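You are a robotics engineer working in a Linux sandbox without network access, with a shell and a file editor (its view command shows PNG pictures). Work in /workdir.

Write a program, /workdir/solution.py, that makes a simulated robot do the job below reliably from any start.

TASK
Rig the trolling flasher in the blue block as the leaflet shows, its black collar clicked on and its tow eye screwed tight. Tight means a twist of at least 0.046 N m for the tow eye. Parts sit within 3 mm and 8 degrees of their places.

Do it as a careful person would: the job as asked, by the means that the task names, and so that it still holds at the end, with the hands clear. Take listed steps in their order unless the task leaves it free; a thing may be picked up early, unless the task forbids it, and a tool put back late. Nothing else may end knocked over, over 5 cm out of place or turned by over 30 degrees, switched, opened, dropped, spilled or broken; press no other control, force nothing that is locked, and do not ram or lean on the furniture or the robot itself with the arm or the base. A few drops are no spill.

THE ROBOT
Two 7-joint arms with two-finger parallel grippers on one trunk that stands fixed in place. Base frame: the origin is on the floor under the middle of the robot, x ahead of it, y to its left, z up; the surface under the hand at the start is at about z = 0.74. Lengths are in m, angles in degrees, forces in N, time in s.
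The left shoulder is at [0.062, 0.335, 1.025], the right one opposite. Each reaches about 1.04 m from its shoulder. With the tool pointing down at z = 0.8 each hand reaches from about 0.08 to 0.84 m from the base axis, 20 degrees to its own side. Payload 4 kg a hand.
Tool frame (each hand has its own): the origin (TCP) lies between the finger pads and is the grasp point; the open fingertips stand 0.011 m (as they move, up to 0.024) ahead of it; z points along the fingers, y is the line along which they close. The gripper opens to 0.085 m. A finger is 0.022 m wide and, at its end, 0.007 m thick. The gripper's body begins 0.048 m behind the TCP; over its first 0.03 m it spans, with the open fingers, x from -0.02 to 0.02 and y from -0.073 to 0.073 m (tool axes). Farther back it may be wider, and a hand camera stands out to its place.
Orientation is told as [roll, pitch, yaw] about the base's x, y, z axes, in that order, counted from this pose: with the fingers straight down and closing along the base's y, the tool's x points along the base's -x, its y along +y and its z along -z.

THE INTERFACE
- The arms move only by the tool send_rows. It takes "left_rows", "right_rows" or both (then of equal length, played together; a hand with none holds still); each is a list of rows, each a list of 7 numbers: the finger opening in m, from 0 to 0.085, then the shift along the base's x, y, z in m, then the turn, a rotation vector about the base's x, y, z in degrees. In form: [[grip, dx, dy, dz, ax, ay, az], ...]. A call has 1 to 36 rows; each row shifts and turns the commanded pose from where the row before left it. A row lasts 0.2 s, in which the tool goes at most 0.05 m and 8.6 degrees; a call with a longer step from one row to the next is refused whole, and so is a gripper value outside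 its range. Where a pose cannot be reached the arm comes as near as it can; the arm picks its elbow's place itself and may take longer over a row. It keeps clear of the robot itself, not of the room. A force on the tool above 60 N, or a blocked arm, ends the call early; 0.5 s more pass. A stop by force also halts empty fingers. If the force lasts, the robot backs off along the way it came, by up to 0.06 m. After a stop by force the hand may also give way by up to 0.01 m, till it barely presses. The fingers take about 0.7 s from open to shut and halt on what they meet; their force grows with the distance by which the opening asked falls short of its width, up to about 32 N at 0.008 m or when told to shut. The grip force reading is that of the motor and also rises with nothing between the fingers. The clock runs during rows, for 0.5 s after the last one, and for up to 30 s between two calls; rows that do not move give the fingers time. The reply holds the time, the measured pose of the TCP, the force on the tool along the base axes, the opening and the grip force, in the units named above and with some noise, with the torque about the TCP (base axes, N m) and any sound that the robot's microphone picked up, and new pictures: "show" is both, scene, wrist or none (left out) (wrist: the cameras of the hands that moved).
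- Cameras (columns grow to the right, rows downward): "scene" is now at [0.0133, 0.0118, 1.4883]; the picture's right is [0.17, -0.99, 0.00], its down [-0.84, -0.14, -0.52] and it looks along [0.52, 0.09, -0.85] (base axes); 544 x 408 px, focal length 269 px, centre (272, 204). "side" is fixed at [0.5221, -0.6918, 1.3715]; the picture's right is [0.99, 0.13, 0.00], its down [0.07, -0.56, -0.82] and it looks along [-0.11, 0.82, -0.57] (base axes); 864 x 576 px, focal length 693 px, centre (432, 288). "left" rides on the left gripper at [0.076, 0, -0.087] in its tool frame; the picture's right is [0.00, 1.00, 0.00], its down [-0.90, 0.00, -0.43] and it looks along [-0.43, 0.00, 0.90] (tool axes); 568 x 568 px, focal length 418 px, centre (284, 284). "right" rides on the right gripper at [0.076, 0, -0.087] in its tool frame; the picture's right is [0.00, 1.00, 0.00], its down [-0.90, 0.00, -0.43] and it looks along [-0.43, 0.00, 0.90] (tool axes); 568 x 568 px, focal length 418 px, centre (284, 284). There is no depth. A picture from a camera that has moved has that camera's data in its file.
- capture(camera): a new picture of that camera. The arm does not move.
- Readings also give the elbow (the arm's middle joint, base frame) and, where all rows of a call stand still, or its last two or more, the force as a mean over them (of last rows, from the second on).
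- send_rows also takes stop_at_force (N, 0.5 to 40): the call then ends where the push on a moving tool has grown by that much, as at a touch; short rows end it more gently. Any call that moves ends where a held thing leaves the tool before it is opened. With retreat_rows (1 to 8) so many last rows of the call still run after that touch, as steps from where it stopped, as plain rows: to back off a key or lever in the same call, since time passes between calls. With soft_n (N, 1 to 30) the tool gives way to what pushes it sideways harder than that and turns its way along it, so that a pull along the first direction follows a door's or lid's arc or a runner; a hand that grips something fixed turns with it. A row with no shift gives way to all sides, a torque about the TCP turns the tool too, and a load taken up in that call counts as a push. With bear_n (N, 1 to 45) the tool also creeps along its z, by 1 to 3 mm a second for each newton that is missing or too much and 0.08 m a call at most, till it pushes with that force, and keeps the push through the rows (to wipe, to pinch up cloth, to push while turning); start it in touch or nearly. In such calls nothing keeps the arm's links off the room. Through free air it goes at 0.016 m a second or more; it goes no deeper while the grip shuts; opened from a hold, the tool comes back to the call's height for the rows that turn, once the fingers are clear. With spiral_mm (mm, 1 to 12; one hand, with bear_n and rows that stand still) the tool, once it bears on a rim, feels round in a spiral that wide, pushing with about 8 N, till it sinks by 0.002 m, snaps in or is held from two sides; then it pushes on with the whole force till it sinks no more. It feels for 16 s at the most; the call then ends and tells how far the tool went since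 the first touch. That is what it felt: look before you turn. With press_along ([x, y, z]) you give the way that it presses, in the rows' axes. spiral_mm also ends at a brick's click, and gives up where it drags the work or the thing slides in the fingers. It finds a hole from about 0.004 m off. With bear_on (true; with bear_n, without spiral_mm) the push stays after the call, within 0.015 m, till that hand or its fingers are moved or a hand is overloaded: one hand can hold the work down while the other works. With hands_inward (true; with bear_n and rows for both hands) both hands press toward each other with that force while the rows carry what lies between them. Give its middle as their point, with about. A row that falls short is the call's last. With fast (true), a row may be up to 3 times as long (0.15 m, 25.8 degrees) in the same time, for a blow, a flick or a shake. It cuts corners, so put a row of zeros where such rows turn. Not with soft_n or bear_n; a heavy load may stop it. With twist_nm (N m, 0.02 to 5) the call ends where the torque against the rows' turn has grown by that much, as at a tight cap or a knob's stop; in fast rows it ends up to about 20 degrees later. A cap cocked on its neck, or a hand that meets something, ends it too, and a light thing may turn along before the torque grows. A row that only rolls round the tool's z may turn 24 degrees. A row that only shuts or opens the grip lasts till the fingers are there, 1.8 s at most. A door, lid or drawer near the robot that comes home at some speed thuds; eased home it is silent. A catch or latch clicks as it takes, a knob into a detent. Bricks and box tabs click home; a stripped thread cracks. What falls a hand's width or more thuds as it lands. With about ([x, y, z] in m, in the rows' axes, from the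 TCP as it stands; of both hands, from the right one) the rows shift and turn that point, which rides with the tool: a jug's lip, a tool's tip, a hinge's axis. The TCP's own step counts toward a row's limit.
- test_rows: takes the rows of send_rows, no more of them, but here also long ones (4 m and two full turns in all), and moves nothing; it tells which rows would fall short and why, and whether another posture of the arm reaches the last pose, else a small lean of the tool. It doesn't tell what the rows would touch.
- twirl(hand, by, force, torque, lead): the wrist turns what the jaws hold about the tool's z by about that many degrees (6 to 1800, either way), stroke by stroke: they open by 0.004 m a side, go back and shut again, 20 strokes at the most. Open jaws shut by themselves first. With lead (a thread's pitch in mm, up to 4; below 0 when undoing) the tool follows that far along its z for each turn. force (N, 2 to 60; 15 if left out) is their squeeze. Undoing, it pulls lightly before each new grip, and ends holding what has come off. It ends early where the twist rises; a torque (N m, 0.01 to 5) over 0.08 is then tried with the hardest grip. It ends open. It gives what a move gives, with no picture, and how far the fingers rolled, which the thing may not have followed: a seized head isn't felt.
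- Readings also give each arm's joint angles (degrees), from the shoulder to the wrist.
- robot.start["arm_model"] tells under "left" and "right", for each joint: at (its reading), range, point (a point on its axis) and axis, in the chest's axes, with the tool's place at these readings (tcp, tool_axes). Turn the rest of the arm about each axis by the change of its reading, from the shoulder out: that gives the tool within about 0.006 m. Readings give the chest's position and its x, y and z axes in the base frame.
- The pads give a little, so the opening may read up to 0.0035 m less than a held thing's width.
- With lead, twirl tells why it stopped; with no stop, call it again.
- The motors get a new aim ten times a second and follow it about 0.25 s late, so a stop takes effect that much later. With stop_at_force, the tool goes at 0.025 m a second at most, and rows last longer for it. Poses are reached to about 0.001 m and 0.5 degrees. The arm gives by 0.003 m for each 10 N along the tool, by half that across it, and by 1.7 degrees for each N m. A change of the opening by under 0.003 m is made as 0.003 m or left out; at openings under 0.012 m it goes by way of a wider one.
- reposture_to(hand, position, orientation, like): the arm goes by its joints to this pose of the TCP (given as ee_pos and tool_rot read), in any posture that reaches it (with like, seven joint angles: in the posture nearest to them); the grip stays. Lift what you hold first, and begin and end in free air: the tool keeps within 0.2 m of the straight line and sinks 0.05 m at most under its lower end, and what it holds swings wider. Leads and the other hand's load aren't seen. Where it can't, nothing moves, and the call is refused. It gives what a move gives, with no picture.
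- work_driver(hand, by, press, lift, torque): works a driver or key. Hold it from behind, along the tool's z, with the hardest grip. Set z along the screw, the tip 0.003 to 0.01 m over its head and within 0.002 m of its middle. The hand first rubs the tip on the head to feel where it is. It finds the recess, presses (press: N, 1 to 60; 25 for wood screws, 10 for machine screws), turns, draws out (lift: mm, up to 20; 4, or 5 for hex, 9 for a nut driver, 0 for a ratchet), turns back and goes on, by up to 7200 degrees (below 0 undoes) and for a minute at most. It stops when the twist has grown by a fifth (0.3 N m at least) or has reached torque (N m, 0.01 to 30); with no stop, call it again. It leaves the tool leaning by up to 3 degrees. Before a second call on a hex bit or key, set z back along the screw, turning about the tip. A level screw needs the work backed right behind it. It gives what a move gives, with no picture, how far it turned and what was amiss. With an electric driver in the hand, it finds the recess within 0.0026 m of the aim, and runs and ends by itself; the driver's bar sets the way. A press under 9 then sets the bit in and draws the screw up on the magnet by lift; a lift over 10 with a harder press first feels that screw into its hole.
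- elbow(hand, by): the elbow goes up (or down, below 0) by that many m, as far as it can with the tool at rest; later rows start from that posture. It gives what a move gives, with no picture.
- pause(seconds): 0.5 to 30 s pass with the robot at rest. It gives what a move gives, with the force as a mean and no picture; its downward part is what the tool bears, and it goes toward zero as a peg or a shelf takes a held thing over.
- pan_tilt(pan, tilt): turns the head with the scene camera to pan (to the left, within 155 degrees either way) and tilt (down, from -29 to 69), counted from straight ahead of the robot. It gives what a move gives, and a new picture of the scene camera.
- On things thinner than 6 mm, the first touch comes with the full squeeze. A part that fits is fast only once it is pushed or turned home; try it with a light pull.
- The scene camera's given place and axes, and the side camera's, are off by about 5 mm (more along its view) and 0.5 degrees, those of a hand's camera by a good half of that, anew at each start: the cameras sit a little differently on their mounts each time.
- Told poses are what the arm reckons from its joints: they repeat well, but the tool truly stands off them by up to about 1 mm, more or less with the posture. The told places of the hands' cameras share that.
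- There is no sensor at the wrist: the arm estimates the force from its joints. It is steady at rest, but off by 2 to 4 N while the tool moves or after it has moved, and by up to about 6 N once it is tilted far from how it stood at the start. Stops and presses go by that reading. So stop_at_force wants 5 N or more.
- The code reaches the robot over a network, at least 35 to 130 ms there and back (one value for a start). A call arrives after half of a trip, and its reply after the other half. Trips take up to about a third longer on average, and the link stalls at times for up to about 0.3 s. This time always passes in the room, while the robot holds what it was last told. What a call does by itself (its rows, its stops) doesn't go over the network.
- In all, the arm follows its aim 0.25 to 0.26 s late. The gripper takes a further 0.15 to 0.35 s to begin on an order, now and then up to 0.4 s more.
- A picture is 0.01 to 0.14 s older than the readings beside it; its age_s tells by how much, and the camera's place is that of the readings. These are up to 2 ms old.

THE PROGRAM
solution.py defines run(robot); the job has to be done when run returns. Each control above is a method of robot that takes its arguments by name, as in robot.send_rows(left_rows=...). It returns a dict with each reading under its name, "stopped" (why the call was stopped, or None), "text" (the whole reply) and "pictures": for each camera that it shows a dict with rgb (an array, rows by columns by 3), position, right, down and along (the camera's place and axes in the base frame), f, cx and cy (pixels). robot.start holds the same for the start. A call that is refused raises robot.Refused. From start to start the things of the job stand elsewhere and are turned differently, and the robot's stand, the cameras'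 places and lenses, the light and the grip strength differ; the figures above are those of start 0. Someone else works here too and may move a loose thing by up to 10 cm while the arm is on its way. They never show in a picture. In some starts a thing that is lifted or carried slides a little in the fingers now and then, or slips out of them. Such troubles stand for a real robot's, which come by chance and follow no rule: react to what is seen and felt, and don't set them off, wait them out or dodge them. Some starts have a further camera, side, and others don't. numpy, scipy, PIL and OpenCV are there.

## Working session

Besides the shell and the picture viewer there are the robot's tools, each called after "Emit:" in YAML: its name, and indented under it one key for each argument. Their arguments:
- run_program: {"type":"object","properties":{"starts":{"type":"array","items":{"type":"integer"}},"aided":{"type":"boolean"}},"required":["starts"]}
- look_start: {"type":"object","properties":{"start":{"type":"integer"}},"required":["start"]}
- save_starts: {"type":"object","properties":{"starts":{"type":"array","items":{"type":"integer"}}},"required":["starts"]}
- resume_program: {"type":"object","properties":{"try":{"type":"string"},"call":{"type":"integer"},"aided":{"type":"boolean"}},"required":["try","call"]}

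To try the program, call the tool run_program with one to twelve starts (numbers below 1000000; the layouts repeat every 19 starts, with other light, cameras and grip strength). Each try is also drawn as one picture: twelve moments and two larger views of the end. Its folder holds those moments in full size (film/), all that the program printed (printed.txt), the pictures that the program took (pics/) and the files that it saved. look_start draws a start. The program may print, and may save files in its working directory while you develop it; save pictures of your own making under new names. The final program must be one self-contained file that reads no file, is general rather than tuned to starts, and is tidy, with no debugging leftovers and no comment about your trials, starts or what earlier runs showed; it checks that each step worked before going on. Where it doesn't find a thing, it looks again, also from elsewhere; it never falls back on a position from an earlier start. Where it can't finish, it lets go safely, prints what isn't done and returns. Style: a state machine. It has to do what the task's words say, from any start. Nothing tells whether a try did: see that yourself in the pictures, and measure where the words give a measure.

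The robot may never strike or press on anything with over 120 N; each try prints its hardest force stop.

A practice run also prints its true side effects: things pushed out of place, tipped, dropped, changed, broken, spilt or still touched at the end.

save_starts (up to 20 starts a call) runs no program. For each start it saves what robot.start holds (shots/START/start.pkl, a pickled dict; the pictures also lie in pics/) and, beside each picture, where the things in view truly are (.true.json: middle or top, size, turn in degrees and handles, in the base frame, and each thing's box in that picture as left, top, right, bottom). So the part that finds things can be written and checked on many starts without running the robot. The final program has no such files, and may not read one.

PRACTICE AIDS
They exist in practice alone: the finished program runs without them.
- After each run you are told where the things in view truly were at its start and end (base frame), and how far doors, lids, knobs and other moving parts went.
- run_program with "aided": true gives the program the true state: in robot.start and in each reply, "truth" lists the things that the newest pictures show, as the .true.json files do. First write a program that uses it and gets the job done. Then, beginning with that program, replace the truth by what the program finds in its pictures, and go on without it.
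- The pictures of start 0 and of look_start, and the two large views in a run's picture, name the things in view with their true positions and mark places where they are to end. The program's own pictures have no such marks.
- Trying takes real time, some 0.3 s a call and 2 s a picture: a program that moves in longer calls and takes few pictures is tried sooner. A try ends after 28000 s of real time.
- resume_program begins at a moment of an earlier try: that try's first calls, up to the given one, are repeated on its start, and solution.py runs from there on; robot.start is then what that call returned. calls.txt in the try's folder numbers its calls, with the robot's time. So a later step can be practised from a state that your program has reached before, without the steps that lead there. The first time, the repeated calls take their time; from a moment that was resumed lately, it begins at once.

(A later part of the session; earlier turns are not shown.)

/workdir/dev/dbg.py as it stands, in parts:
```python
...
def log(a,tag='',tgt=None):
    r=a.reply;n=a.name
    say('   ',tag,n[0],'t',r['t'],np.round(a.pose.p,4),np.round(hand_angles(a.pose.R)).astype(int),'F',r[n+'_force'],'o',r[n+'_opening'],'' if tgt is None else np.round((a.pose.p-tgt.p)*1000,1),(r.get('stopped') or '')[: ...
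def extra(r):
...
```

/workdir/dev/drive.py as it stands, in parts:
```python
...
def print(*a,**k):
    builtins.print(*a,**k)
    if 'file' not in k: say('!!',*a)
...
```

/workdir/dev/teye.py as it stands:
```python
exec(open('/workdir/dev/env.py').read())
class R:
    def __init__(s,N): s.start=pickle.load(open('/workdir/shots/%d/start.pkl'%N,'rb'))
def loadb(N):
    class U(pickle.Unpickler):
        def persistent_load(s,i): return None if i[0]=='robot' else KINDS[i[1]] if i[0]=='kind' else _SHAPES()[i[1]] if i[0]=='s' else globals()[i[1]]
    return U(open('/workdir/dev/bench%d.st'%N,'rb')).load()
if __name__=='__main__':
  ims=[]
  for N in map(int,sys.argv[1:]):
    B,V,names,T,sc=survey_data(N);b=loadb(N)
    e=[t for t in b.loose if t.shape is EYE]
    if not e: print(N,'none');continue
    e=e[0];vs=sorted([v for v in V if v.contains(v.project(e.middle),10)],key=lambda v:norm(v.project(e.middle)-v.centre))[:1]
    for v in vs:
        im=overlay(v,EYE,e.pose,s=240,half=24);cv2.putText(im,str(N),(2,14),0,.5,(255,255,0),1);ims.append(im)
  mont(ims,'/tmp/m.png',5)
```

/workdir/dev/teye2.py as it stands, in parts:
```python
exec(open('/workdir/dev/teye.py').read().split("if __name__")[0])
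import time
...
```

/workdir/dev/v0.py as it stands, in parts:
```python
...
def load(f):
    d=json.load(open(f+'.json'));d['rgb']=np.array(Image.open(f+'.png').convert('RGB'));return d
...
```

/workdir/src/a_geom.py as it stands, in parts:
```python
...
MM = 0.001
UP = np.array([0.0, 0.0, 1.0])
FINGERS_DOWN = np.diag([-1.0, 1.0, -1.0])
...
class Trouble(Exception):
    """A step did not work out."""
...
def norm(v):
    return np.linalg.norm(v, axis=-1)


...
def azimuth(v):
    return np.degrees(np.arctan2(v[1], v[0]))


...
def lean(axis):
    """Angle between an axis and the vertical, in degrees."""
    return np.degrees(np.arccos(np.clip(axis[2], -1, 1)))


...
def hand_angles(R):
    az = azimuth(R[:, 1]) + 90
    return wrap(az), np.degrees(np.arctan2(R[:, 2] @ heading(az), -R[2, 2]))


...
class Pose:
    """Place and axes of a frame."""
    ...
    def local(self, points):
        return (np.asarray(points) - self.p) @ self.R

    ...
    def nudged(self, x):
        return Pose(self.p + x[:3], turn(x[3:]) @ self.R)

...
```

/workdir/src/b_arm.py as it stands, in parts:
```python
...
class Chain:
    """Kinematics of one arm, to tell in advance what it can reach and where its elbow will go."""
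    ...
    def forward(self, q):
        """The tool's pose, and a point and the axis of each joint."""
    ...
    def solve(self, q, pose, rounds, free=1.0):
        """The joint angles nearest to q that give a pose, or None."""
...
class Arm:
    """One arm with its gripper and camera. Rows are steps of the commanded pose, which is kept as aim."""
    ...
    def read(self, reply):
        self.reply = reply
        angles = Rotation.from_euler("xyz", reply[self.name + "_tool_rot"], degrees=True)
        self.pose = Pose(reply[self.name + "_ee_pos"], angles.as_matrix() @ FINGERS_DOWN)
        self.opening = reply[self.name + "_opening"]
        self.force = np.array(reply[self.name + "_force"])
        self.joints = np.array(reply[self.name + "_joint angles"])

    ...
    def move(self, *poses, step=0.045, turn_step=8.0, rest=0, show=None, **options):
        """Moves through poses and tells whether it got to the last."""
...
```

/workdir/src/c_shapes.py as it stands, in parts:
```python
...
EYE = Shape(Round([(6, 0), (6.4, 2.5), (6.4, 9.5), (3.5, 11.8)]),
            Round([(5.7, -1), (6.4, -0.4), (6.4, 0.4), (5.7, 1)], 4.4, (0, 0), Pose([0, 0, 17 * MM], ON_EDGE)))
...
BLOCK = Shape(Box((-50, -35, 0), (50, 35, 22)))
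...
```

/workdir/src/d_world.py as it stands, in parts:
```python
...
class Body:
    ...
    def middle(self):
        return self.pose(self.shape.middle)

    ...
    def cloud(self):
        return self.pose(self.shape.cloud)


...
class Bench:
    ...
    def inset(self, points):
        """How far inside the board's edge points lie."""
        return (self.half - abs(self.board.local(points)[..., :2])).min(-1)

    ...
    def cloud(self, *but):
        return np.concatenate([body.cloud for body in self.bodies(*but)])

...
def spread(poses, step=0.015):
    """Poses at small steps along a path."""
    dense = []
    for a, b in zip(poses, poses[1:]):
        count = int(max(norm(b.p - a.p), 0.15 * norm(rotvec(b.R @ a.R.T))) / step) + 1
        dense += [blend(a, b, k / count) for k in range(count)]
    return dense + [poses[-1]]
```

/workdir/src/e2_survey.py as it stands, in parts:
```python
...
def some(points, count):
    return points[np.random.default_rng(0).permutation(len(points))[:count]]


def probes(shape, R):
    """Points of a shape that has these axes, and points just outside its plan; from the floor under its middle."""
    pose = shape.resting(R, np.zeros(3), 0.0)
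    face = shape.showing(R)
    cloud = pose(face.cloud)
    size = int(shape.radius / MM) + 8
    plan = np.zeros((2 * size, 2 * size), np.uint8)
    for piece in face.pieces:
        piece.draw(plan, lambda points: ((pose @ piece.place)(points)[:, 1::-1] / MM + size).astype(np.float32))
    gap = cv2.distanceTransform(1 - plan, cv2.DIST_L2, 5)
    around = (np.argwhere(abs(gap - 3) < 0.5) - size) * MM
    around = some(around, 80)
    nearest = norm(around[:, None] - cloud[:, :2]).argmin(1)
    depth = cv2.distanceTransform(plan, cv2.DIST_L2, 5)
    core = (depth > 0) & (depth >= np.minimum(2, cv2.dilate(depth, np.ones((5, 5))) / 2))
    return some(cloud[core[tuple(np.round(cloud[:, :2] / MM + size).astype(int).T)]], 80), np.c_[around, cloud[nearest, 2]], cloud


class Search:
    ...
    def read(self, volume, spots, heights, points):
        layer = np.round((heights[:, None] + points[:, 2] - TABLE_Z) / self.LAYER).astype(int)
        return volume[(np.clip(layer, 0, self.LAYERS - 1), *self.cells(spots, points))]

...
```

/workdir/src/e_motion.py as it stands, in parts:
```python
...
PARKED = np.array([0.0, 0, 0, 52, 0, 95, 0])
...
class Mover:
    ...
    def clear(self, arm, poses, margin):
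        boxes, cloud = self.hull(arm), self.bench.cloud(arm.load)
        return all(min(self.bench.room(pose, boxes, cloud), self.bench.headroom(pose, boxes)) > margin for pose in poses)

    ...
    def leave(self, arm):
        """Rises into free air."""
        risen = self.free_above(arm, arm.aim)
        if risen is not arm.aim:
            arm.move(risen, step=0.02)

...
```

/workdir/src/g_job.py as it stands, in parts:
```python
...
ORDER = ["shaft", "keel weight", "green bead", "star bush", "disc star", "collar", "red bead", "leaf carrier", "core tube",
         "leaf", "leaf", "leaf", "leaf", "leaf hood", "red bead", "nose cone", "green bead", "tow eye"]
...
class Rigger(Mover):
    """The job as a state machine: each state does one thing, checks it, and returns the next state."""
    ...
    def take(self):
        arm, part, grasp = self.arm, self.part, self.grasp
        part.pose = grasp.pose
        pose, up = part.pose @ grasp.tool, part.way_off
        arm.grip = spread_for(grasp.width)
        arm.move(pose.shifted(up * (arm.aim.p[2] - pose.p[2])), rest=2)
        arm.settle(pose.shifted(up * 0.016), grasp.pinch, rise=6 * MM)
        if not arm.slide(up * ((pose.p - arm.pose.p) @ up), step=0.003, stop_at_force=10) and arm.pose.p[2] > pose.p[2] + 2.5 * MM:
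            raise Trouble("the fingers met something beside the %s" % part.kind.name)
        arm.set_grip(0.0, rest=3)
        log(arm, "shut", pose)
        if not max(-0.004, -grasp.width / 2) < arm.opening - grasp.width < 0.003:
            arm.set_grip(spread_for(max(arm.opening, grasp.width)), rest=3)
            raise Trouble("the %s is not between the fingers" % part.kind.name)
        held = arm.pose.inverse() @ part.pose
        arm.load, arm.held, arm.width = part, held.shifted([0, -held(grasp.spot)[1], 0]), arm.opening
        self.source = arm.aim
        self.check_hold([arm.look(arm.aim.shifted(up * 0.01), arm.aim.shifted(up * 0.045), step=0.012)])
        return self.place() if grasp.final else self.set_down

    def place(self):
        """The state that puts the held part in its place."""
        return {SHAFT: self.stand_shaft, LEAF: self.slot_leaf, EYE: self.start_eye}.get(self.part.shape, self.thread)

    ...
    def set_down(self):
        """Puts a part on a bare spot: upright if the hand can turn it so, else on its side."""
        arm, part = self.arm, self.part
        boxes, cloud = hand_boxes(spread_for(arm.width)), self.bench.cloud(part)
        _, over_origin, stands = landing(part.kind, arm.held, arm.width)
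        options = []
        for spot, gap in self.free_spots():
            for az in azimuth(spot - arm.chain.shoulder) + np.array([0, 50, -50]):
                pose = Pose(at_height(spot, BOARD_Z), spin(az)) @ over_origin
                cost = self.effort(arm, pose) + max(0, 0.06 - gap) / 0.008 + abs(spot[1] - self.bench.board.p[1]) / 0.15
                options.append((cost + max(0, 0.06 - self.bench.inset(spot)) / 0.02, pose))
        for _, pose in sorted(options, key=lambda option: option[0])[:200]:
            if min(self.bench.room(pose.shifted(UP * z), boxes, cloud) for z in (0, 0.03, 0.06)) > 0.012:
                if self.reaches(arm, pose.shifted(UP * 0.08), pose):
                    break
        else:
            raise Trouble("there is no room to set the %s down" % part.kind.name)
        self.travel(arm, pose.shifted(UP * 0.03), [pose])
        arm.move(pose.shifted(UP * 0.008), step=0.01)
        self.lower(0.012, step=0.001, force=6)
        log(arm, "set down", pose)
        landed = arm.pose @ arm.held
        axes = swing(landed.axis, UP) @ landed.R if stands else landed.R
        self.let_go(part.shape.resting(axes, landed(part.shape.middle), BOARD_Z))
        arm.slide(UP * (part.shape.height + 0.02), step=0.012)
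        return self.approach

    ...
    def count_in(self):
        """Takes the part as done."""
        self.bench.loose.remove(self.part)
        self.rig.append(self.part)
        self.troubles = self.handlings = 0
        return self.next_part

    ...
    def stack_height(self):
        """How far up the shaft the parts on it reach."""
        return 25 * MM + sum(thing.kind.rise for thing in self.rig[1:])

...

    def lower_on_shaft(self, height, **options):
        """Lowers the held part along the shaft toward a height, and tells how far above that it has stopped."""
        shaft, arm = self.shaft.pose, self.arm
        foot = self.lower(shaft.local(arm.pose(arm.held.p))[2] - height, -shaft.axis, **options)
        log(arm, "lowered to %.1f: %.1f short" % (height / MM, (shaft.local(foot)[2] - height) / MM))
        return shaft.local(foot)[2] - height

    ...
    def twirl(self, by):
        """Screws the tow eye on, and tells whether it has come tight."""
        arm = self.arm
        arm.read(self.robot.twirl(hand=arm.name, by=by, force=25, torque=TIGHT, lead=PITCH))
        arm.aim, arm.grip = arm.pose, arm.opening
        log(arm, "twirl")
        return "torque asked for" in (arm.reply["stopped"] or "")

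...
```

View /tmp/m.png

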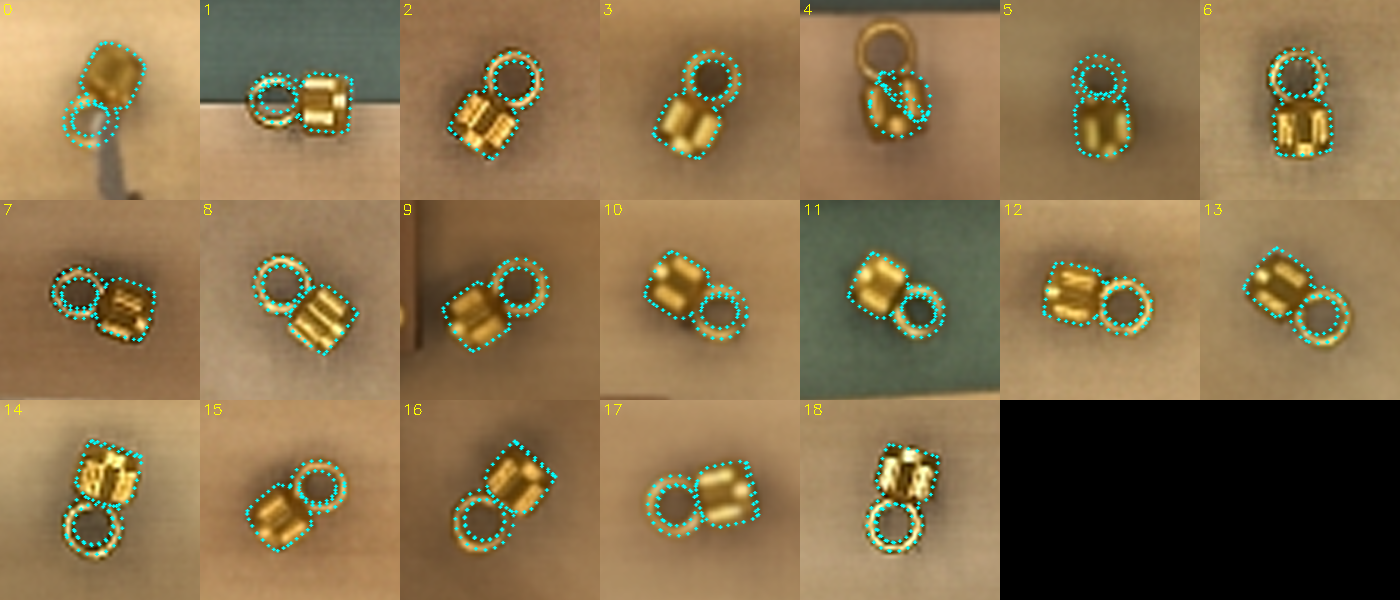

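```bash
cd /workdir && (python3 dev/tsurvey.py 0 1 2 3 4 5 6 7 8 9 > /tmp/a.txt &  python3 dev/tsurvey.py 10 11 12 13 14 15 16 17 18 > /tmp/b.txt; wait); grep -v '^leaf' /tmp/a.txt /tmp/b.txt | cut -d: -f2-
cat > dev/kinlib.py <<'E'
"""offline kinematic test of the planner: kinsim.py layouts..."""
exec(open('/workdir/dev/teye.py').read().split("if __name__")[0])
import time
class Sim:
    class Refused(Exception): pass
    def __init__(s,N):
        s.start=pickle.load(open('/workdir/shots/%d/start.pkl'%N,'rb'));s.ch={n:Chain(s.start,n) for n in('left','right')}
        s.q={n:PARKED.copy() for n in s.ch};s.p={n:s.ch[n].forward(s.q[n])[0] for n in s.ch};s.o={n:.085 for n in s.ch};s.hops=0
        s.start={**s.start,**s.reply()}
    def reply(s):
        r=dict(stopped=None,text='heard: snap',t=0)
        for n in s.ch:
            r[n+'_ee_pos']=s.p[n].p;r[n+'_tool_rot']=Rotation.from_matrix(s.p[n].R@FINGERS_DOWN).as_euler('xyz',degrees=True)
            r[n+'_opening']=s.o[n];r[n+'_force']=[0,0,0];r[n+'_joint angles']=s.q[n]
        return r
    def send_rows(s,**kw):
        for n in s.ch:
            for row in kw.get(n+'_rows',[]):
                g=s.p[n].nudged(np.r_[row[1:4],np.radians(row[4:])])
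                for p in spread([s.p[n],g])[1:]:
                    q=s.ch[n].solve(s.q[n],p,12)
                    if q is None or np.any(abs(q)>s.ch[n].limits[:,1]): raise Trouble('row fails %s %s %s'%(n,s.q[n].round(),p.p))
                    s.q[n]=q
                s.p[n]=g;s.o[n]=row[0] if row[0]>0 else s.job.grasp.width
        return s.reply()
    def twirl(s,**kw): return {**s.reply(),'stopped':'torque asked for'}
    def reposture_to(s,hand,position,orientation,like):
        p=Pose(position,Rotation.from_euler('xyz',orientation,degrees=True).as_matrix()@FINGERS_DOWN)
        q=s.ch[hand].solve(np.array(like),p,20);s.hops+=1
        z=min(s.ch[hand].forward(e)[0].p[2] for e in np.linspace(s.q[hand],q,9))
        if z<min(p.p[2],s.p[hand].p[2])-.05: print('   !! sinks');raise s.Refused()
        s.q[hand]=q;s.p[hand]=p;return s.reply()
class V:
    def in_hand(s): return s
def _look(self,*poses,**kw): self.move(*poses,rest=1,**kw);return V()
Arm.look=_look
fit=lambda shape,pose,*a,**k:(pose,1.0)
best_move=lambda shape,pose,*a,**k:pose
Rigger.find_again=lambda self,thing,views:thing
_low=Rigger.lower
def _lower(self,distance,down=-UP,**k):
    st=sys._getframe(1).f_code.co_name
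    if st=='lower_on_shaft' and sys._getframe(2).f_code.co_name=='start_eye': distance-=.006
    elif st in('set_down','stand_shaft','slot_leaf') or k.get('force')==6: distance-=.004
    return _low(self,distance,down,**k)
Rigger.lower=_lower
note=lambda *a:None
LOG=[]
def log(a,tag='',tgt=None):
    if tag in('shut','settled','in','set down') or tag.startswith('turned'):
        az,t=hand_angles(a.pose.R);LOG.append('%s %s(%d,%d)'%(tag,a.name[0],az,t))
def make(N):
    r=Sim(N);job=r.job=Rigger(r);job.bench=loadb(N);job.block=[t for t in job.bench.fixtures if t.shape is BLOCK][0]
    return r,job
E
cat > dev/kinsim.py <<'E'
exec(open('/workdir/dev/kinlib.py').read())
for N in map(int,sys.argv[1:]):
    t0=time.time();r,job=make(N)
    state=job.next_part;LOG.clear();n=0
    while state and n<160:
        try:
            if state==job.next_part and len(job.rig)<18: LOG.append('| '+ORDER[len(job.rig)][:7]+':')
            state=state();n+=1
        except Trouble as e:
            LOG.append('\n  TROUBLE %s in %s %s lean %.0f\n'%(e,state.__name__,job.part.middle.round(3),lean(job.part.pose.axis)))
            if state==job.finish or len(job.rig)==0: break
            job.arm.load=None;job.leave(job.arm);job.part.pose=Pose(job.shaft.pose(UP*job.stack_height()),job.shaft.pose.R);job.part.slot=0;state=job.count_in()
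    print(N,'%.0fs hops %d'%(time.time()-t0,r.hops),' '.join(LOG).replace('shut ','').replace('settled ','>'),flush=True)
E
rm dev/fake.py
```

```text
nose cone     q 0.42 [ 0.386 -0.161  0.764] lean 111 yaw 45 [-4.4 -0.9 -1.8] tilt 0
== 0 False 29 0.60 0.69 0.80 0.69 0.71 0.68 0.83 0.80 0.83 0.74 0.82 0.74 0.81 0.82 0.60 0.57 0.53 0.49 0.78 0.42 | 
red bead      q 0.69 [ 0.646 -0.237  0.745] lean 91 yaw -47 [-2.1  1.1  0.2] tilt 0
nose cone     q 0.43 [ 0.389 -0.207  0.765] lean 118 yaw -180 [-1.3  3.2 -0.5] tilt 0
== 1 False 32 0.49 0.68 0.79 0.71 0.69 0.68 0.74 0.74 0.81 0.69 0.80 0.73 0.84 0.63 0.56 0.59 0.52 0.44 0.70 0.43 | 
red bead      q 0.67 [0.321 0.111 0.746] lean 89 yaw -0 [-1.1 -0.2  1.4] tilt 0
nose cone     q 0.45 [ 0.387 -0.26   0.765] lean 119 yaw 45 [-3.5 -0.3 -0.6] tilt 0
== 2 False 31 0.44 0.72 0.85 0.67 0.75 0.67 0.84 0.81 0.79 0.77 0.78 0.73 0.84 0.82 0.67 0.60 0.58 0.53 0.76 0.45 | 
nose cone     q 0.44 [ 0.39  -0.31   0.765] lean 121 yaw 90 [ 0.4 -0.3 -0.9] tilt 0
== 3 False 31 0.46 0.69 0.80 0.72 0.85 0.74 0.78 0.82 0.83 0.74 0.82 0.74 0.81 0.79 0.64 0.60 0.57 0.52 0.74 0.44 | 
red bead      q 0.70 [ 0.227 -0.149  0.746] lean 88 yaw 0 [-0.9  0.2  0.9] tilt 0
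nose cone     q 0.41 [ 0.289 -0.31   0.765] lean 118 yaw 120 [-0.7  0.4 -0.7] tilt 0
== 4 False 29 0.53 0.69 0.82 0.72 0.75 0.70 0.86 0.81 0.82 0.76 0.78 0.70 0.84 0.79 0.59 0.59 0.57 0.50 0.65 0.41 | 
red bead      q 0.72 [ 0.471 -0.174  0.764] lean 88 yaw -0 [-1.1  0.7  0.8] tilt 0
nose cone     q 0.44 [ 0.34  -0.159  0.766] lean 120 yaw -60 [ 0.   1.4 -0.4] tilt 0
== 5 False 30 0.44 0.70 0.84 0.72 0.79 0.72 0.78 0.82 0.82 0.77 0.81 0.74 0.80 0.81 0.60 0.57 0.57 0.48 0.71 0.44 | 
nose cone     q 0.43 [ 0.339 -0.257  0.766] lean 113 yaw 180 [-1.3  2.9  0.1] tilt 0
== 6 False 31 0.48 0.69 0.77 0.72 0.71 0.71 0.82 0.68 0.81 0.72 0.82 0.63 0.75 0.78 0.60 0.54 0.59 0.51 0.76 0.43 | 
core tube     q 0.58 [ 0.471 -0.113  0.783] lean 0 yaw -0 [-4.2  1.6  0.3] tilt 0
nose cone     q 0.43 [ 0.29  -0.208  0.766] lean 122 yaw 180 [0.3 2.4 0.3] tilt 0
== 7 False 33 0.53 0.64 0.83 0.69 0.77 0.74 0.82 0.84 0.80 0.73 0.75 0.69 0.81 0.58 0.61 0.56 0.59 0.47 0.74 0.43 | 
nose cone     q 0.45 [ 0.292 -0.312  0.767] lean 115 yaw -134 [ 1.8 -1.9  0.9] tilt 0
== 8 False 32 0.46 0.68 0.86 0.74 0.83 0.80 0.73 0.81 0.81 0.73 0.78 0.65 0.85 0.76 0.60 0.63 0.62 0.53 0.82 0.45 | 
red bead      q 0.65 [0.495 0.156 0.765] lean 92 yaw -179 [0.  0.1 1.6] tilt 0
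nose cone     q 0.43 [ 0.442 -0.259  0.766] lean 118 yaw 180 [1.8 0.8 0.9] tilt 0
== 9 False 25 0.47 0.66 0.82 0.74 0.65 0.65 0.84 0.82 0.81 0.74 0.79 0.63 0.76 0.77 0.61 0.62 0.60 0.49 0.76 0.43 | 
core tube     q 0.58 [ 0.575 -0.072  0.784] lean 0 yaw 0 [-0.3 -7.   1. ] tilt 0
nose cone     q 0.43 [ 0.392 -0.16   0.766] lean 118 yaw 90 [ 2.3  0.3 -0. ] tilt 0
== 10 False 29 0.45 0.69 0.82 0.70 0.75 0.70 0.85 0.82 0.84 0.77 0.80 0.72 0.86 0.58 0.62 0.60 0.57 0.24 0.78 0.43 | 
nose cone     q 0.50 [ 0.389 -0.307  0.765] lean 122 yaw -180 [-1.3  2.7 -0.8] tilt 0
== 11 True 29 0.42 0.68 0.82 0.72 0.71 0.72 0.84 0.88 0.80 0.74 0.81 0.68 0.81 0.78 0.57 0.56 0.52 0.48 0.73 0.50 | 
nose cone     q 0.44 [ 0.336 -0.159  0.766] lean 116 yaw 45 [-3.9  0.9 -0.4] tilt 0
== 12 False 30 0.51 0.68 0.78 0.69 0.69 0.60 0.78 0.84 0.80 0.70 0.79 0.65 0.77 0.73 0.59 0.56 0.55 0.44 0.71 0.44 | 
keel weight   q 0.59 [ 0.24  -0.06   0.767] lean 91 yaw -146 [-0.5 -0.2  0.8] tilt 0
nose cone     q 0.41 [ 0.289 -0.258  0.765] lean 115 yaw -90 [-0.7  1.6  0.3] tilt 0
== 13 False 32 0.54 0.67 0.81 0.75 0.75 0.75 0.78 0.79 0.78 0.78 0.81 0.75 0.59 0.77 0.58 0.61 0.56 0.48 0.77 0.41 | 
nose cone     q 0.44 [ 0.29  -0.309  0.766] lean 117 yaw -180 [0.2 1.  1.3] tilt 0
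== 14 False 30 0.49 0.70 0.86 0.73 0.77 0.75 0.82 0.82 0.81 0.71 0.82 0.67 0.82 0.81 0.61 0.63 0.65 0.63 0.72 0.44 | 
nose cone     q 0.47 [ 0.436 -0.309  0.765] lean 117 yaw 45 [-3.5  0.9 -1. ] tilt 0
== 15 True 29 0.47 0.71 0.85 0.72 0.75 0.69 0.83 0.81 0.81 0.72 0.83 0.68 0.74 0.80 0.63 0.62 0.61 0.55 0.77 0.47 | 
green bead    q 0.80 [0.228 0.304 0.746] lean 89 yaw -0 [ 0.3 -1.   0.7] tilt 0
nose cone     q 0.43 [ 0.293 -0.261  0.766] lean 122 yaw -120 [ 3.  -0.6  0.9] tilt 0
== 16 False 33 0.52 0.69 0.79 0.74 0.78 0.68 0.88 0.80 0.78 0.74 0.81 0.65 0.69 0.77 0.58 0.61 0.57 0.49 0.76 0.43 | 
keel weight   q 0.63 [0.291 0.104 0.766] lean 87 yaw 29 [-0.3 -0.6  0.4] tilt 0
nose cone     q 0.44 [ 0.34  -0.208  0.765] lean 113 yaw -150 [-0.2  1.8  0.4] tilt 0
== 17 False 32 0.46 0.69 0.82 0.66 0.84 0.74 0.84 0.83 0.82 0.78 0.76 0.72 0.63 0.71 0.59 0.60 0.58 0.43 0.75 0.44 | 
nose cone     q 0.44 [ 0.34  -0.16   0.765] lean 112 yaw 90 [-0.3 -0.1 -1.4] tilt 0
== 18 False 32 0.52 0.69 0.83 0.69 0.77 0.62 0.81 0.80 0.78 0.74 0.79 0.63 0.78 0.78 0.64 0.57 0.57 0.53 0.76 0.44 | /workdir/src/e2_survey.py:137: RuntimeWarning: Mean of empty slice.
  rough = self.read(inside, spots, floor, inner[:12]).mean(1) - self.read(outside, spots, floor, around[::8]).mean(1)
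numpy/_core/_methods.py:136: RuntimeWarning: invalid value encountered in divide
  ret = um.true_divide(
/workdir/src/e2_survey.py:143: RuntimeWarning: Mean of empty slice.
  merit = self.read(inside, spots, floor, inner).mean(1) * (1 - self.read(outside, spots, floor, around).mean(1))
/workdir/src/e2_survey.py:137: RuntimeWarning: Mean of empty slice.
  rough = self.read(inside, spots, floor, inner[:12]).mean(1) - self.read(outside, spots, floor, around[::8]).mean(1)
numpy/_core/_methods.py:136: RuntimeWarning: invalid value encountered in divide
  ret = um.true_divide(
/workdir/src/e2_survey.py:143: RuntimeWarning: Mean of empty slice.
  merit = self.read(inside, spots, floor, inner).mean(1) * (1 - self.read(outside, spots, floor, around).mean(1))
```

```bash
cd /workdir && (python3 dev/kinsim.py 0 1 2 > /tmp/a.txt 2>&1 &  python3 dev/kinsim.py 3 4 5 > /tmp/b.txt 2>&1; wait); cat /tmp/a.txt /tmp/b.txt
```

```text
Traceback (most recent call last):
  File "/workdir/dev/kinsim.py", line 3, in <module>
    t0=time.time();r,job=make(N)
                         ~~~~^^^
  File "<string>", line 53, in make
IndexError: list index out of range
Traceback (most recent call last):
  File "/workdir/dev/kinsim.py", line 3, in <module>
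    t0=time.time();r,job=make(N)
                         ~~~~^^^
  File "<string>", line 53, in make
IndexError: list index out of range
```

```bash
cd /workdir && python3 - <<'E'
s=open('src/e2_survey.py').read()
s=s.replace("""    core = (depth > 0) & (depth >= np.minimum(2, cv2.dilate(depth, np.ones((5, 5))) / 2))
    return some(cloud[core[tuple(np.round(cloud[:, :2] / MM + size).astype(int).T)]], 80), np.c_[around, cloud[nearest, 2]], cloud
""","""    inner = []
    for piece in face.pieces:
        points = (pose @ piece.place)(piece.cloud())
        depths = depth[tuple(np.round(points[:, :2] / MM + size).astype(int).T)]
        inner.append(points[depths >= min(2, depths.max() / 2)])
    return some(np.concatenate(inner), 80), np.c_[around, cloud[nearest, 2]], cloud
""")
open('src/e2_survey.py','w').write(s)
E
(python3 dev/tsurvey.py 0 1 2 3 4 5 6 7 8 9 > /tmp/a.txt &  python3 dev/tsurvey.py 10 11 12 13 14 15 16 17 18 > /tmp/b.txt; wait); grep -v '^leaf' /tmp/a.txt /tmp/b.txt | cut -d: -f2-;  python3 dev/teye.py $(seq 0 18)
```

```text
== 0 True 33 0.60 0.69 0.80 0.73 0.71 0.68 0.83 0.80 0.83 0.75 0.82 0.71 0.81 0.76 0.60 0.57 0.53 0.49 0.78 0.73 | 
red bead      q 0.69 [ 0.646 -0.237  0.745] lean 91 yaw -47 [-2.1  1.1  0.2] tilt 0
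== 1 True 32 0.49 0.68 0.79 0.71 0.69 0.68 0.74 0.74 0.81 0.69 0.80 0.66 0.84 0.67 0.56 0.59 0.52 0.44 0.71 0.71 | 
red bead      q 0.67 [0.321 0.111 0.746] lean 89 yaw -0 [-1.1 -0.2  1.4] tilt 0
== 2 True 32 0.44 0.72 0.85 0.67 0.75 0.67 0.84 0.81 0.79 0.79 0.78 0.65 0.84 0.74 0.67 0.60 0.58 0.53 0.77 0.81 | 
== 3 True 32 0.46 0.69 0.80 0.72 0.85 0.74 0.78 0.82 0.83 0.76 0.82 0.72 0.81 0.70 0.64 0.60 0.57 0.52 0.74 0.85 | 
red bead      q 0.70 [ 0.227 -0.149  0.746] lean 88 yaw 0 [-0.9  0.2  0.9] tilt 0
== 4 True 32 0.53 0.69 0.82 0.72 0.75 0.70 0.86 0.81 0.82 0.77 0.78 0.66 0.84 0.74 0.59 0.59 0.57 0.50 0.65 0.78 | 
red bead      q 0.72 [ 0.471 -0.174  0.764] lean 88 yaw -0 [-1.1  0.7  0.8] tilt 0
== 5 True 32 0.44 0.70 0.84 0.72 0.79 0.72 0.78 0.82 0.82 0.79 0.81 0.66 0.80 0.74 0.60 0.57 0.57 0.48 0.67 0.86 | 
== 6 True 32 0.48 0.69 0.77 0.72 0.71 0.71 0.82 0.68 0.81 0.74 0.82 0.59 0.75 0.68 0.60 0.54 0.59 0.51 0.76 0.73 | 
== 7 True 33 0.53 0.64 0.83 0.73 0.77 0.74 0.82 0.84 0.80 0.74 0.75 0.65 0.81 0.68 0.61 0.56 0.59 0.47 0.68 0.72 | 
== 8 True 30 0.46 0.68 0.86 0.74 0.83 0.80 0.73 0.81 0.81 0.74 0.78 0.62 0.85 0.68 0.60 0.63 0.62 0.53 0.82 0.76 | 
red bead      q 0.65 [0.495 0.156 0.765] lean 92 yaw -179 [0.  0.1 1.6] tilt 0
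== 9 True 25 0.47 0.66 0.82 0.74 0.65 0.65 0.84 0.82 0.81 0.75 0.79 0.56 0.76 0.73 0.61 0.62 0.60 0.49 0.76 0.82 | 
== 10 True 32 0.45 0.69 0.82 0.73 0.75 0.70 0.85 0.82 0.84 0.78 0.80 0.67 0.86 0.73 0.62 0.60 0.57 0.45 0.79 0.83 | 
== 11 True 31 0.42 0.68 0.82 0.72 0.71 0.72 0.84 0.88 0.80 0.75 0.81 0.64 0.81 0.70 0.57 0.56 0.52 0.48 0.61 0.87 | 
== 12 True 31 0.51 0.68 0.78 0.69 0.69 0.60 0.78 0.84 0.80 0.72 0.79 0.62 0.77 0.69 0.59 0.56 0.55 0.44 0.70 0.79 | 
keel weight   q 0.59 [ 0.24  -0.06   0.767] lean 91 yaw -146 [-0.5 -0.2  0.8] tilt 0
== 13 True 33 0.54 0.67 0.81 0.75 0.75 0.75 0.78 0.79 0.78 0.79 0.81 0.70 0.59 0.69 0.58 0.61 0.56 0.48 0.77 0.71 | 
== 14 True 32 0.49 0.70 0.86 0.76 0.77 0.75 0.82 0.82 0.81 0.73 0.82 0.62 0.82 0.71 0.61 0.63 0.65 0.63 0.72 0.81 | 
== 15 True 31 0.47 0.71 0.85 0.72 0.75 0.69 0.83 0.81 0.81 0.75 0.83 0.66 0.74 0.71 0.63 0.62 0.61 0.55 0.78 0.91 | 
green bead    q 0.80 [0.228 0.304 0.746] lean 89 yaw -0 [ 0.3 -1.   0.7] tilt 0
== 16 True 33 0.52 0.69 0.79 0.74 0.78 0.68 0.88 0.80 0.78 0.75 0.81 0.60 0.69 0.69 0.58 0.61 0.57 0.49 0.75 0.72 | 
keel weight   q 0.63 [0.291 0.104 0.766] lean 87 yaw 29 [-0.3 -0.6  0.4] tilt 0
== 17 True 32 0.46 0.69 0.82 0.66 0.84 0.74 0.84 0.83 0.82 0.78 0.76 0.65 0.63 0.73 0.59 0.60 0.58 0.43 0.75 0.82 | 
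== 18 True 32 0.52 0.69 0.83 0.74 0.77 0.62 0.81 0.80 0.78 0.76 0.79 0.59 0.78 0.71 0.64 0.57 0.57 0.53 0.75 0.83 | 
```

View /tmp/m.png

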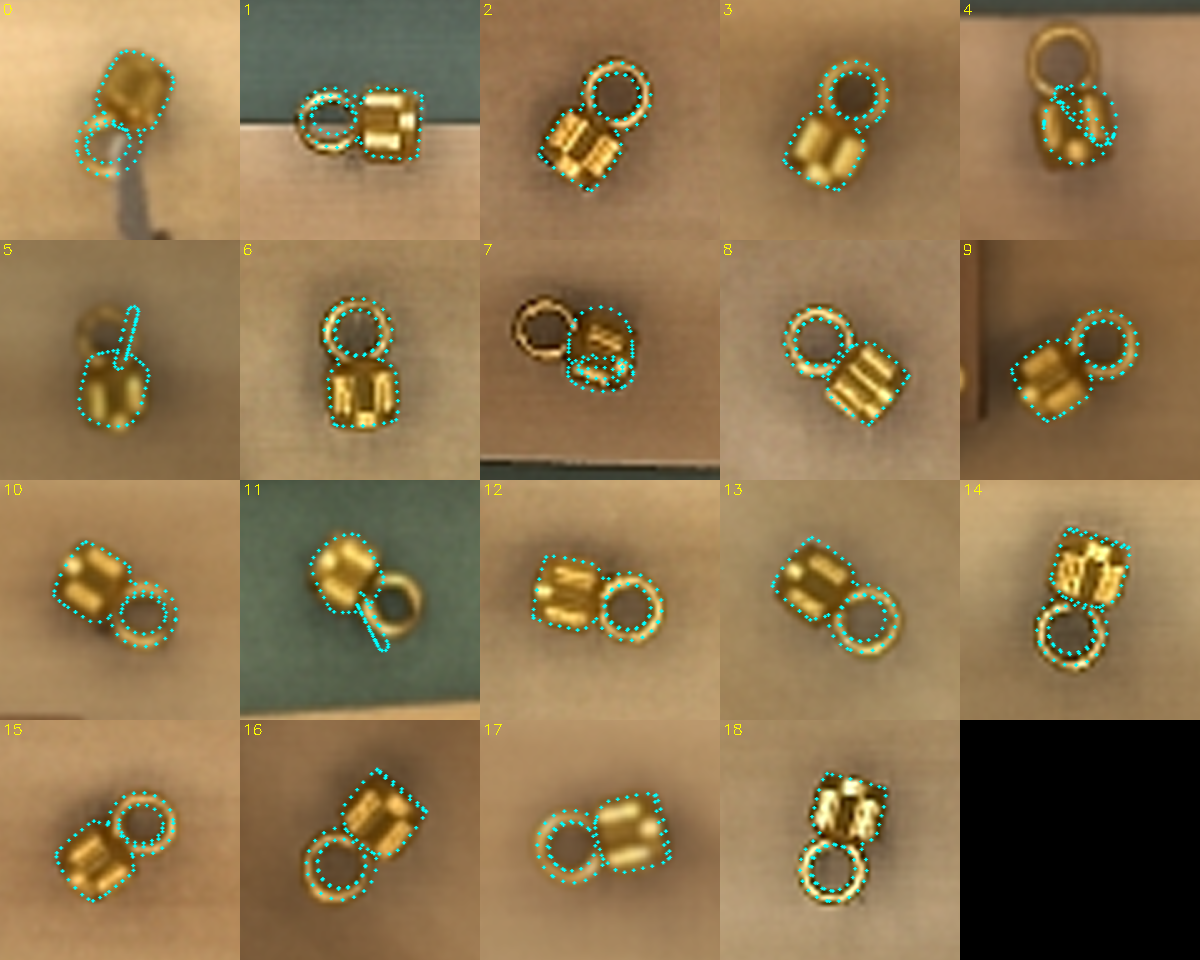

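```bash
cd /workdir && (python3 dev/kinsim.py 0 1 2 6 > /tmp/a.txt 2>&1 &  python3 dev/kinsim.py 3 4 5 7 > /tmp/b.txt 2>&1; wait); cat /tmp/a.txt /tmp/b.txt
```

```text
The flasher is rigged.
0 36s hops 65 | shaft: l(-90,-32) in l(-90,59) | keel we: r(14,52) >r(10,51) | green b: l(-90,52) >l(-70,53) | star bu: l(-75,51) >l(-70,53) | disc st: l(-89,52) >l(-90,53) | collar: r(89,52) >r(80,50) | red bea: r(89,51) >r(80,50) | leaf ca: r(26,51) >r(0,52) | core tu: r(0,52) >r(0,52) | leaf: r(0,-8) in r(-90,-6) | leaf: r(-3,-8) in r(179,-8) turned -60 r(119,-8) | leaf: r(0,-8) in r(-60,-7) turned -75 r(-135,-7) | leaf: r(0,-8) in r(-45,-7) turned -45 r(-90,-6) | leaf ho: r(101,52) >r(80,50) | red bea: 
  TROUBLE there is no way to take the red bead in approach [0.396 0.444 0.746] lean 88
 | nose co: r(104,52) >r(80,50) | green b: 
  TROUBLE there is no way to take the green bead in approach [0.575 0.445 0.746] lean 91
 | tow eye: r(153,-7) set down r(85,61) r(86,0)
The flasher is rigged.
1 38s hops 78 | shaft: l(-90,-32) in l(-90,59) | keel we: r(14,52) >r(10,51) | green b: r(-30,52) >r(0,52) | star bu: r(40,51) >r(70,50) | disc st: r(0,52) >r(0,52) | collar: r(89,51) >r(70,50) | red bea: r(104,52) >r(70,50) | leaf ca: r(-27,51) >r(59,50) | core tu: r(0,52) >r(0,52) | leaf: r(0,-8) in r(-90,-6) | leaf: r(0,-8) in r(179,-8) turned 15 r(-165,-7) | leaf: r(-1,-8) in r(104,-9) turned -45 r(59,-9) | leaf: r(-2,-8) in r(-30,-7) turned 30 r(0,-7) | leaf ho: l(-91,51) >l(-70,53) | red bea: 
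  TROUBLE there is no way to take the red bead in approach [ 0.646 -0.237  0.745] lean 91
 | nose co: l(-90,51) >l(-70,53) | green b: l(-90,0) set down l(-82,-2) l(-97,51) >l(-70,53) | tow eye: l(87,-7) set down l(33,61) l(40,0)
The flasher is rigged.
2 37s hops 73 | shaft: l(-90,-32) in l(-90,57) | keel we: l(-90,52) >l(-69,51) | green b: l(-105,52) >l(-79,51) | star bu: l(-106,52) >l(-79,51) | disc st: l(-89,52) >l(-90,51) | collar: l(-105,51) >l(-79,51) | red bea: l(29,51) >l(0,51) | leaf ca: r(91,52) >r(104,52) | core tu: l(0,52) >l(0,51) | leaf: r(-1,-8) in r(89,-7) | leaf: r(-4,-8) in r(-90,-8) | leaf: r(-2,-8) in r(0,-8) | leaf: r(0,-8) in r(179,-7) | leaf ho: l(-95,52) >l(-79,51) | red bea: l(0,-23) >l(-79,64) | nose co: l(-90,52) >l(-79,51) | green b: l(-75,52) >l(-69,51) | tow eye: r(-34,-7) set down r(-9,61) r(-8,0)
The flasher is rigged.
6 39s hops 71 | shaft: l(-89,-32) in l(-90,57) | keel we: l(-90,51) >l(-80,51) | green b: l(-105,52) >l(-80,51) | star bu: l(-108,52) >l(-80,51) | disc st: l(-89,52) >l(-90,51) | collar: l(-105,51) >l(-80,51) | red bea: l(14,52) >l(-80,51) | leaf ca: l(-65,52) >l(-75,51) | core tu: l(0,52) >l(-80,51) | leaf: r(0,-8) in r(0,-8) | leaf: r(-4,-8) in r(89,-7) | leaf: r(0,-8) in r(-90,-8) | leaf: r(-1,-8) in r(179,-7) | leaf ho: l(-122,39) >l(-80,51) | red bea: l(-120,52) >l(-80,51) | nose co: l(-90,51) >l(-80,51) | green b: r(104,52) >r(80,52) | tow eye: r(5,-7) set down r(-6,61) r(-11,0)
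The flasher is rigged.
3 42s hops 93 | shaft: r(-89,-31) in r(89,57) | keel we: r(74,52) >r(69,51) | green b: r(75,51) >r(69,51) | star bu: r(102,51) >r(69,51) | disc st: r(0,52) >r(89,51) | collar: l(-89,0) set down l(-92,-2) l(-92,51) >l(-80,52) | red bea: l(-30,51) >l(-19,51) | leaf ca: l(-132,39) >l(-30,51) | core tu: l(-1,51) >l(0,51) | leaf: r(0,-8) in r(89,-8) | leaf: r(0,-8) in r(0,-8) | leaf: r(0,-8) in r(-90,-7) | leaf: r(-2,-8) in r(179,-7) | leaf ho: l(-91,52) >l(-80,52) | red bea: r(90,52) >r(69,51) | nose co: r(74,52) >r(69,51) | green b: r(-179,0) set down r(95,-1) r(80,51) >r(69,51) | tow eye: r(-27,-8) set down r(-12,61) r(-16,0)
The flasher is rigged.
4 37s hops 75 | shaft: l(-90,-32) in l(-89,58) | keel we: r(90,51) >r(89,51) | green b: r(135,51) >r(89,51) | star bu: 
  TROUBLE the right arm finds no way in approach [0.243 0.011 0.768] lean 0
 | disc st: r(0,52) >r(90,51) | collar: r(90,52) >r(89,51) | red bea: r(119,51) >r(89,51) | leaf ca: r(-23,52) >r(-44,51) | core tu: l(0,52) >l(-80,52) | leaf: r(0,-8) in r(0,-8) | leaf: r(-1,-8) in r(90,-8) | leaf: r(-1,-8) in r(-89,-7) | leaf: r(-3,-8) in r(-179,-7) | leaf ho: 
  TROUBLE the left arm finds no way in approach [ 0.348 -0.392  0.767] lean 0
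 | red bea: l(179,-7) set down l(-86,61) l(-86,51) >l(-90,52) | nose co: l(-89,52) >l(-90,52) | green b: l(-119,52) >l(-90,52) | tow eye: r(43,0)
The flasher is rigged.
5 36s hops 82 | shaft: l(-90,-31) in l(-90,58) | keel we: l(-105,52) >l(-79,52) | green b: l(-105,51) >l(-79,52) | star bu: r(42,52) >r(80,51) | disc st: 
  TROUBLE the right arm finds no way in approach [0.49  0.35  0.778] lean 0
 | collar: r(89,51) >r(80,51) | red bea: r(119,52) >r(80,51) | leaf ca: r(-2,51) >r(14,51) | core tu: r(0,52) >r(80,51) | leaf: r(-1,-8) in r(-90,-7) | leaf: r(2,-8) in r(179,-8) turned 15 r(-165,-7) | leaf: r(0,-8) in r(104,-8) turned -30 r(74,-8) | leaf: r(-1,-8) in r(-15,-7) turned 15 r(0,-7) | leaf ho: l(-93,52) >l(-79,52) | red bea: l(178,-37) >l(-79,53) | nose co: l(-90,51) >l(-79,52) | green b: r(89,52) >r(80,51) | tow eye: r(-15,-7) set down r(0,61) l(4,0)
The flasher is rigged.
7 39s hops 81 | shaft: l(-90,-32) in l(-89,56) | keel we: r(44,52) >r(90,53) | green b: l(-120,51) >l(-89,50) | star bu: 
  TROUBLE there is no way to take the star bush in approach [0.209 0.187 0.751] lean 121
 | disc st: l(-90,52) >l(-89,50) | collar: l(-90,52) >l(-89,50) | red bea: l(-15,0) set down l(-38,-2) l(-113,51) >l(-89,50) | leaf ca: l(-70,51) >l(-104,51) | core tu: l(-1,51) >l(-89,50) | leaf: r(0,-8) in r(0,-8) | leaf: r(0,-8) in r(90,-6) | leaf: r(-1,-8) in r(-89,-9) | leaf: r(-1,-8) in r(-179,-7) | leaf ho: l(-93,52) >l(-89,50) | red bea: r(44,52) >r(90,53) | nose co: l(-90,52) >l(-89,50) | green b: l(44,52) 
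  TROUBLE the left arm finds no way in thread [ 0.398 -0.078  0.764] lean 0
 | tow eye: l(0,0)
```

```bash
cd /workdir && cat > dev/tgrasp.py <<'E'
exec(open('/workdir/dev/kinlib.py').read())
for N in range(19):
    r,job=make(N);b=job.bench
    for part in b.loose:
        if part.kind.perch: continue
        ins=b.inset(part.middle);cloud=b.cloud(part);g=norm(part.cloud[:,None,:2]-cloud[cloud[:,2]<.8][::2,:2]).min()
        if ins<.012 or not part.stands and part.shape is not EYE or g<.012 or 5<lean(part.pose.axis)<60:
            print(N,part.kind.name,part.middle.round(3),'local',b.board.local(part.middle)[:2].round(3),'inset %.1f gap %.1f lean %.0f toward %.0f'%(ins/MM,g/MM,lean(part.pose.axis),azimuth(part.pose.axis)))
E
python3 dev/tgrasp.py
```

```text
0 leaf hood [0.34  0.058 0.769] local [-0.145 -0.002] inset 5.4 gap 66.6 lean 0 toward -146
0 red bead [0.396 0.444 0.746] local [-0.089  0.384] inset -4.1 gap 67.3 lean 88 toward 91
0 green bead [0.575 0.445 0.746] local [0.09  0.385] inset -5.4 gap 45.8 lean 91 toward 74
1 red bead [ 0.646 -0.237  0.745] local [ 0.163 -0.247] inset -13.1 gap 40.2 lean 91 toward 135
1 green bead [0.55  0.398 0.745] local [0.065 0.388] inset -8.0 gap 56.8 lean 0 toward 61
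1 collar [0.343 0.362 0.762] local [-0.141  0.351] inset 8.6 gap 108.1 lean 0 toward 167
1 tow eye [0.63  0.039 0.765] local [0.146 0.028] inset 4.0 gap 37.6 lean 84 toward 87
2 red bead [0.321 0.111 0.746] local [-0.163  0.151] inset -13.1 gap 84.6 lean 89 toward 0
2 star bush [ 0.336 -0.053  0.767] local [-0.148 -0.012] inset 1.9 gap 65.5 lean 0 toward 6
3 leaf carrier [ 0.316 -0.085  0.769] local [-0.169  0.005] inset -18.5 gap 82.5 lean 21 toward 178
3 green bead [ 0.645 -0.203  0.745] local [ 0.161 -0.113] inset -11.3 gap 40.1 lean 0 toward -97
3 collar [0.461 0.304 0.744] local [-0.023  0.394] inset -13.7 gap 57.3 lean 0 toward 77
4 red bead [ 0.227 -0.149  0.746] local [-0.157 -0.059] inset -6.7 gap 44.0 lean 88 toward -1
4 star bush [0.243 0.011 0.768] local [-0.141  0.101] inset 9.3 gap 68.2 lean 0 toward -47
5 red bead [ 0.288 -0.027  0.764] local [-0.146 -0.088] inset 4.0 gap 38.6 lean 0 toward -19
5 red bead [ 0.471 -0.174  0.764] local [ 0.037 -0.234] inset 112.9 gap 16.9 lean 88 toward -2
5 green bead [0.289 0.337 0.763] local [-0.146  0.276] inset 4.4 gap 44.8 lean 0 toward -123
6 leaf hood [ 0.273 -0.277  0.764] local [-0.16  -0.238] inset -9.6 gap 25.6 lean 30 toward -180
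6 red bead [0.287 0.004 0.764] local [-0.145  0.044] inset 4.5 gap 62.1 lean 0 toward 106
6 green bead [0.493 0.033 0.763] local [0.061 0.072] inset 89.3 gap 3.9 lean 0 toward 87
7 green bead [ 0.238 -0.088  0.765] local [-0.146 -0.099] inset 3.6 gap 44.2 lean 0 toward -87
7 star bush [0.209 0.187 0.751] local [-0.175  0.177] inset -24.9 gap 133.4 lean 121 toward -120
8 green bead [ 0.531 -0.224  0.763] local [ 0.146 -0.133] inset 3.7 gap 35.5 lean 0 toward -175
9 red bead [ 0.698 -0.216  0.746] local [ 0.162 -0.176] inset -12.4 gap 38.2 lean 0 toward -92
9 red bead [0.495 0.156 0.765] local [-0.039  0.197] inset 110.6 gap 49.9 lean 92 toward 2
9 collar [ 0.353 -0.075  0.744] local [-0.182 -0.034] inset -32.1 gap 94.0 lean 0 toward 166
9 tow eye [ 0.563 -0.121  0.764] local [ 0.027 -0.081] inset 122.8 gap 7.5 lean 90 toward -56
10 collar [0.482 0.396 0.763] local [-0.002  0.336] inset 44.4 gap 3.2 lean 0 toward 73
11 leaf carrier [ 0.316 -0.077  0.769] local [-0.168  0.012] inset -18.0 gap 50.1 lean 32 toward 180
11 red bead [0.34  0.012 0.764] local [-0.144  0.101] inset 6.2 gap 55.4 lean 0 toward 159
11 collar [ 0.342 -0.167  0.763] local [-0.141 -0.078] inset 8.7 gap 49.8 lean 0 toward -158
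11 tow eye [ 0.663 -0.323  0.746] local [ 0.18  -0.233] inset -29.7 gap 15.5 lean 91 toward -155
12 red bead [0.512 0.435 0.763] local [0.077 0.374] inset 5.6 gap 38.1 lean 0 toward 69
12 collar [0.294 0.194 0.763] local [-0.14   0.134] inset 10.0 gap 90.3 lean 0 toward -161
13 keel weight [ 0.24  -0.06   0.767] local [-0.144 -0.02 ] inset 6.1 gap 84.3 lean 91 toward 30
14 star bush [0.316 0.333 0.75 ] local [-0.068  0.423] inset -43.0 gap 110.0 lean 120 toward -130
15 green bead [0.39  0.156 0.763] local [-0.145  0.246] inset 4.9 gap 84.0 lean 0 toward 114
15 collar [ 0.368 -0.027  0.747] local [-0.167  0.062] inset -16.6 gap 85.0 lean 12 toward -169
15 keel weight [0.415 0.287 0.766] local [-0.12   0.377] inset 2.9 gap 106.9 lean 0 toward -88
16 leaf hood [ 0.228 -0.181  0.766] local [-0.156 -0.141] inset -6.1 gap 57.3 lean 36 toward -180
16 green bead [0.228 0.304 0.746] local [-0.157  0.344] inset -7.3 gap 97.4 lean 89 toward -1
17 leaf carrier [0.289 0.229 0.774] local [-0.146  0.22 ] inset 4.0 gap 32.0 lean 0 toward 72
17 star bush [0.29  0.016 0.768] local [-0.145  0.006] inset 4.9 gap 65.5 lean 0 toward -4
17 keel weight [0.291 0.104 0.766] local [-0.144  0.095] inset 6.2 gap 41.6 lean 87 toward 27
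18 green bead [0.294 0.318 0.763] local [-0.141  0.258] inset 8.9 gap 87.5 lean 0 toward -28
18 keel weight [0.317 0.43  0.766] local [-0.118  0.37 ] inset 9.8 gap 90.5 lean 0 toward 5
```

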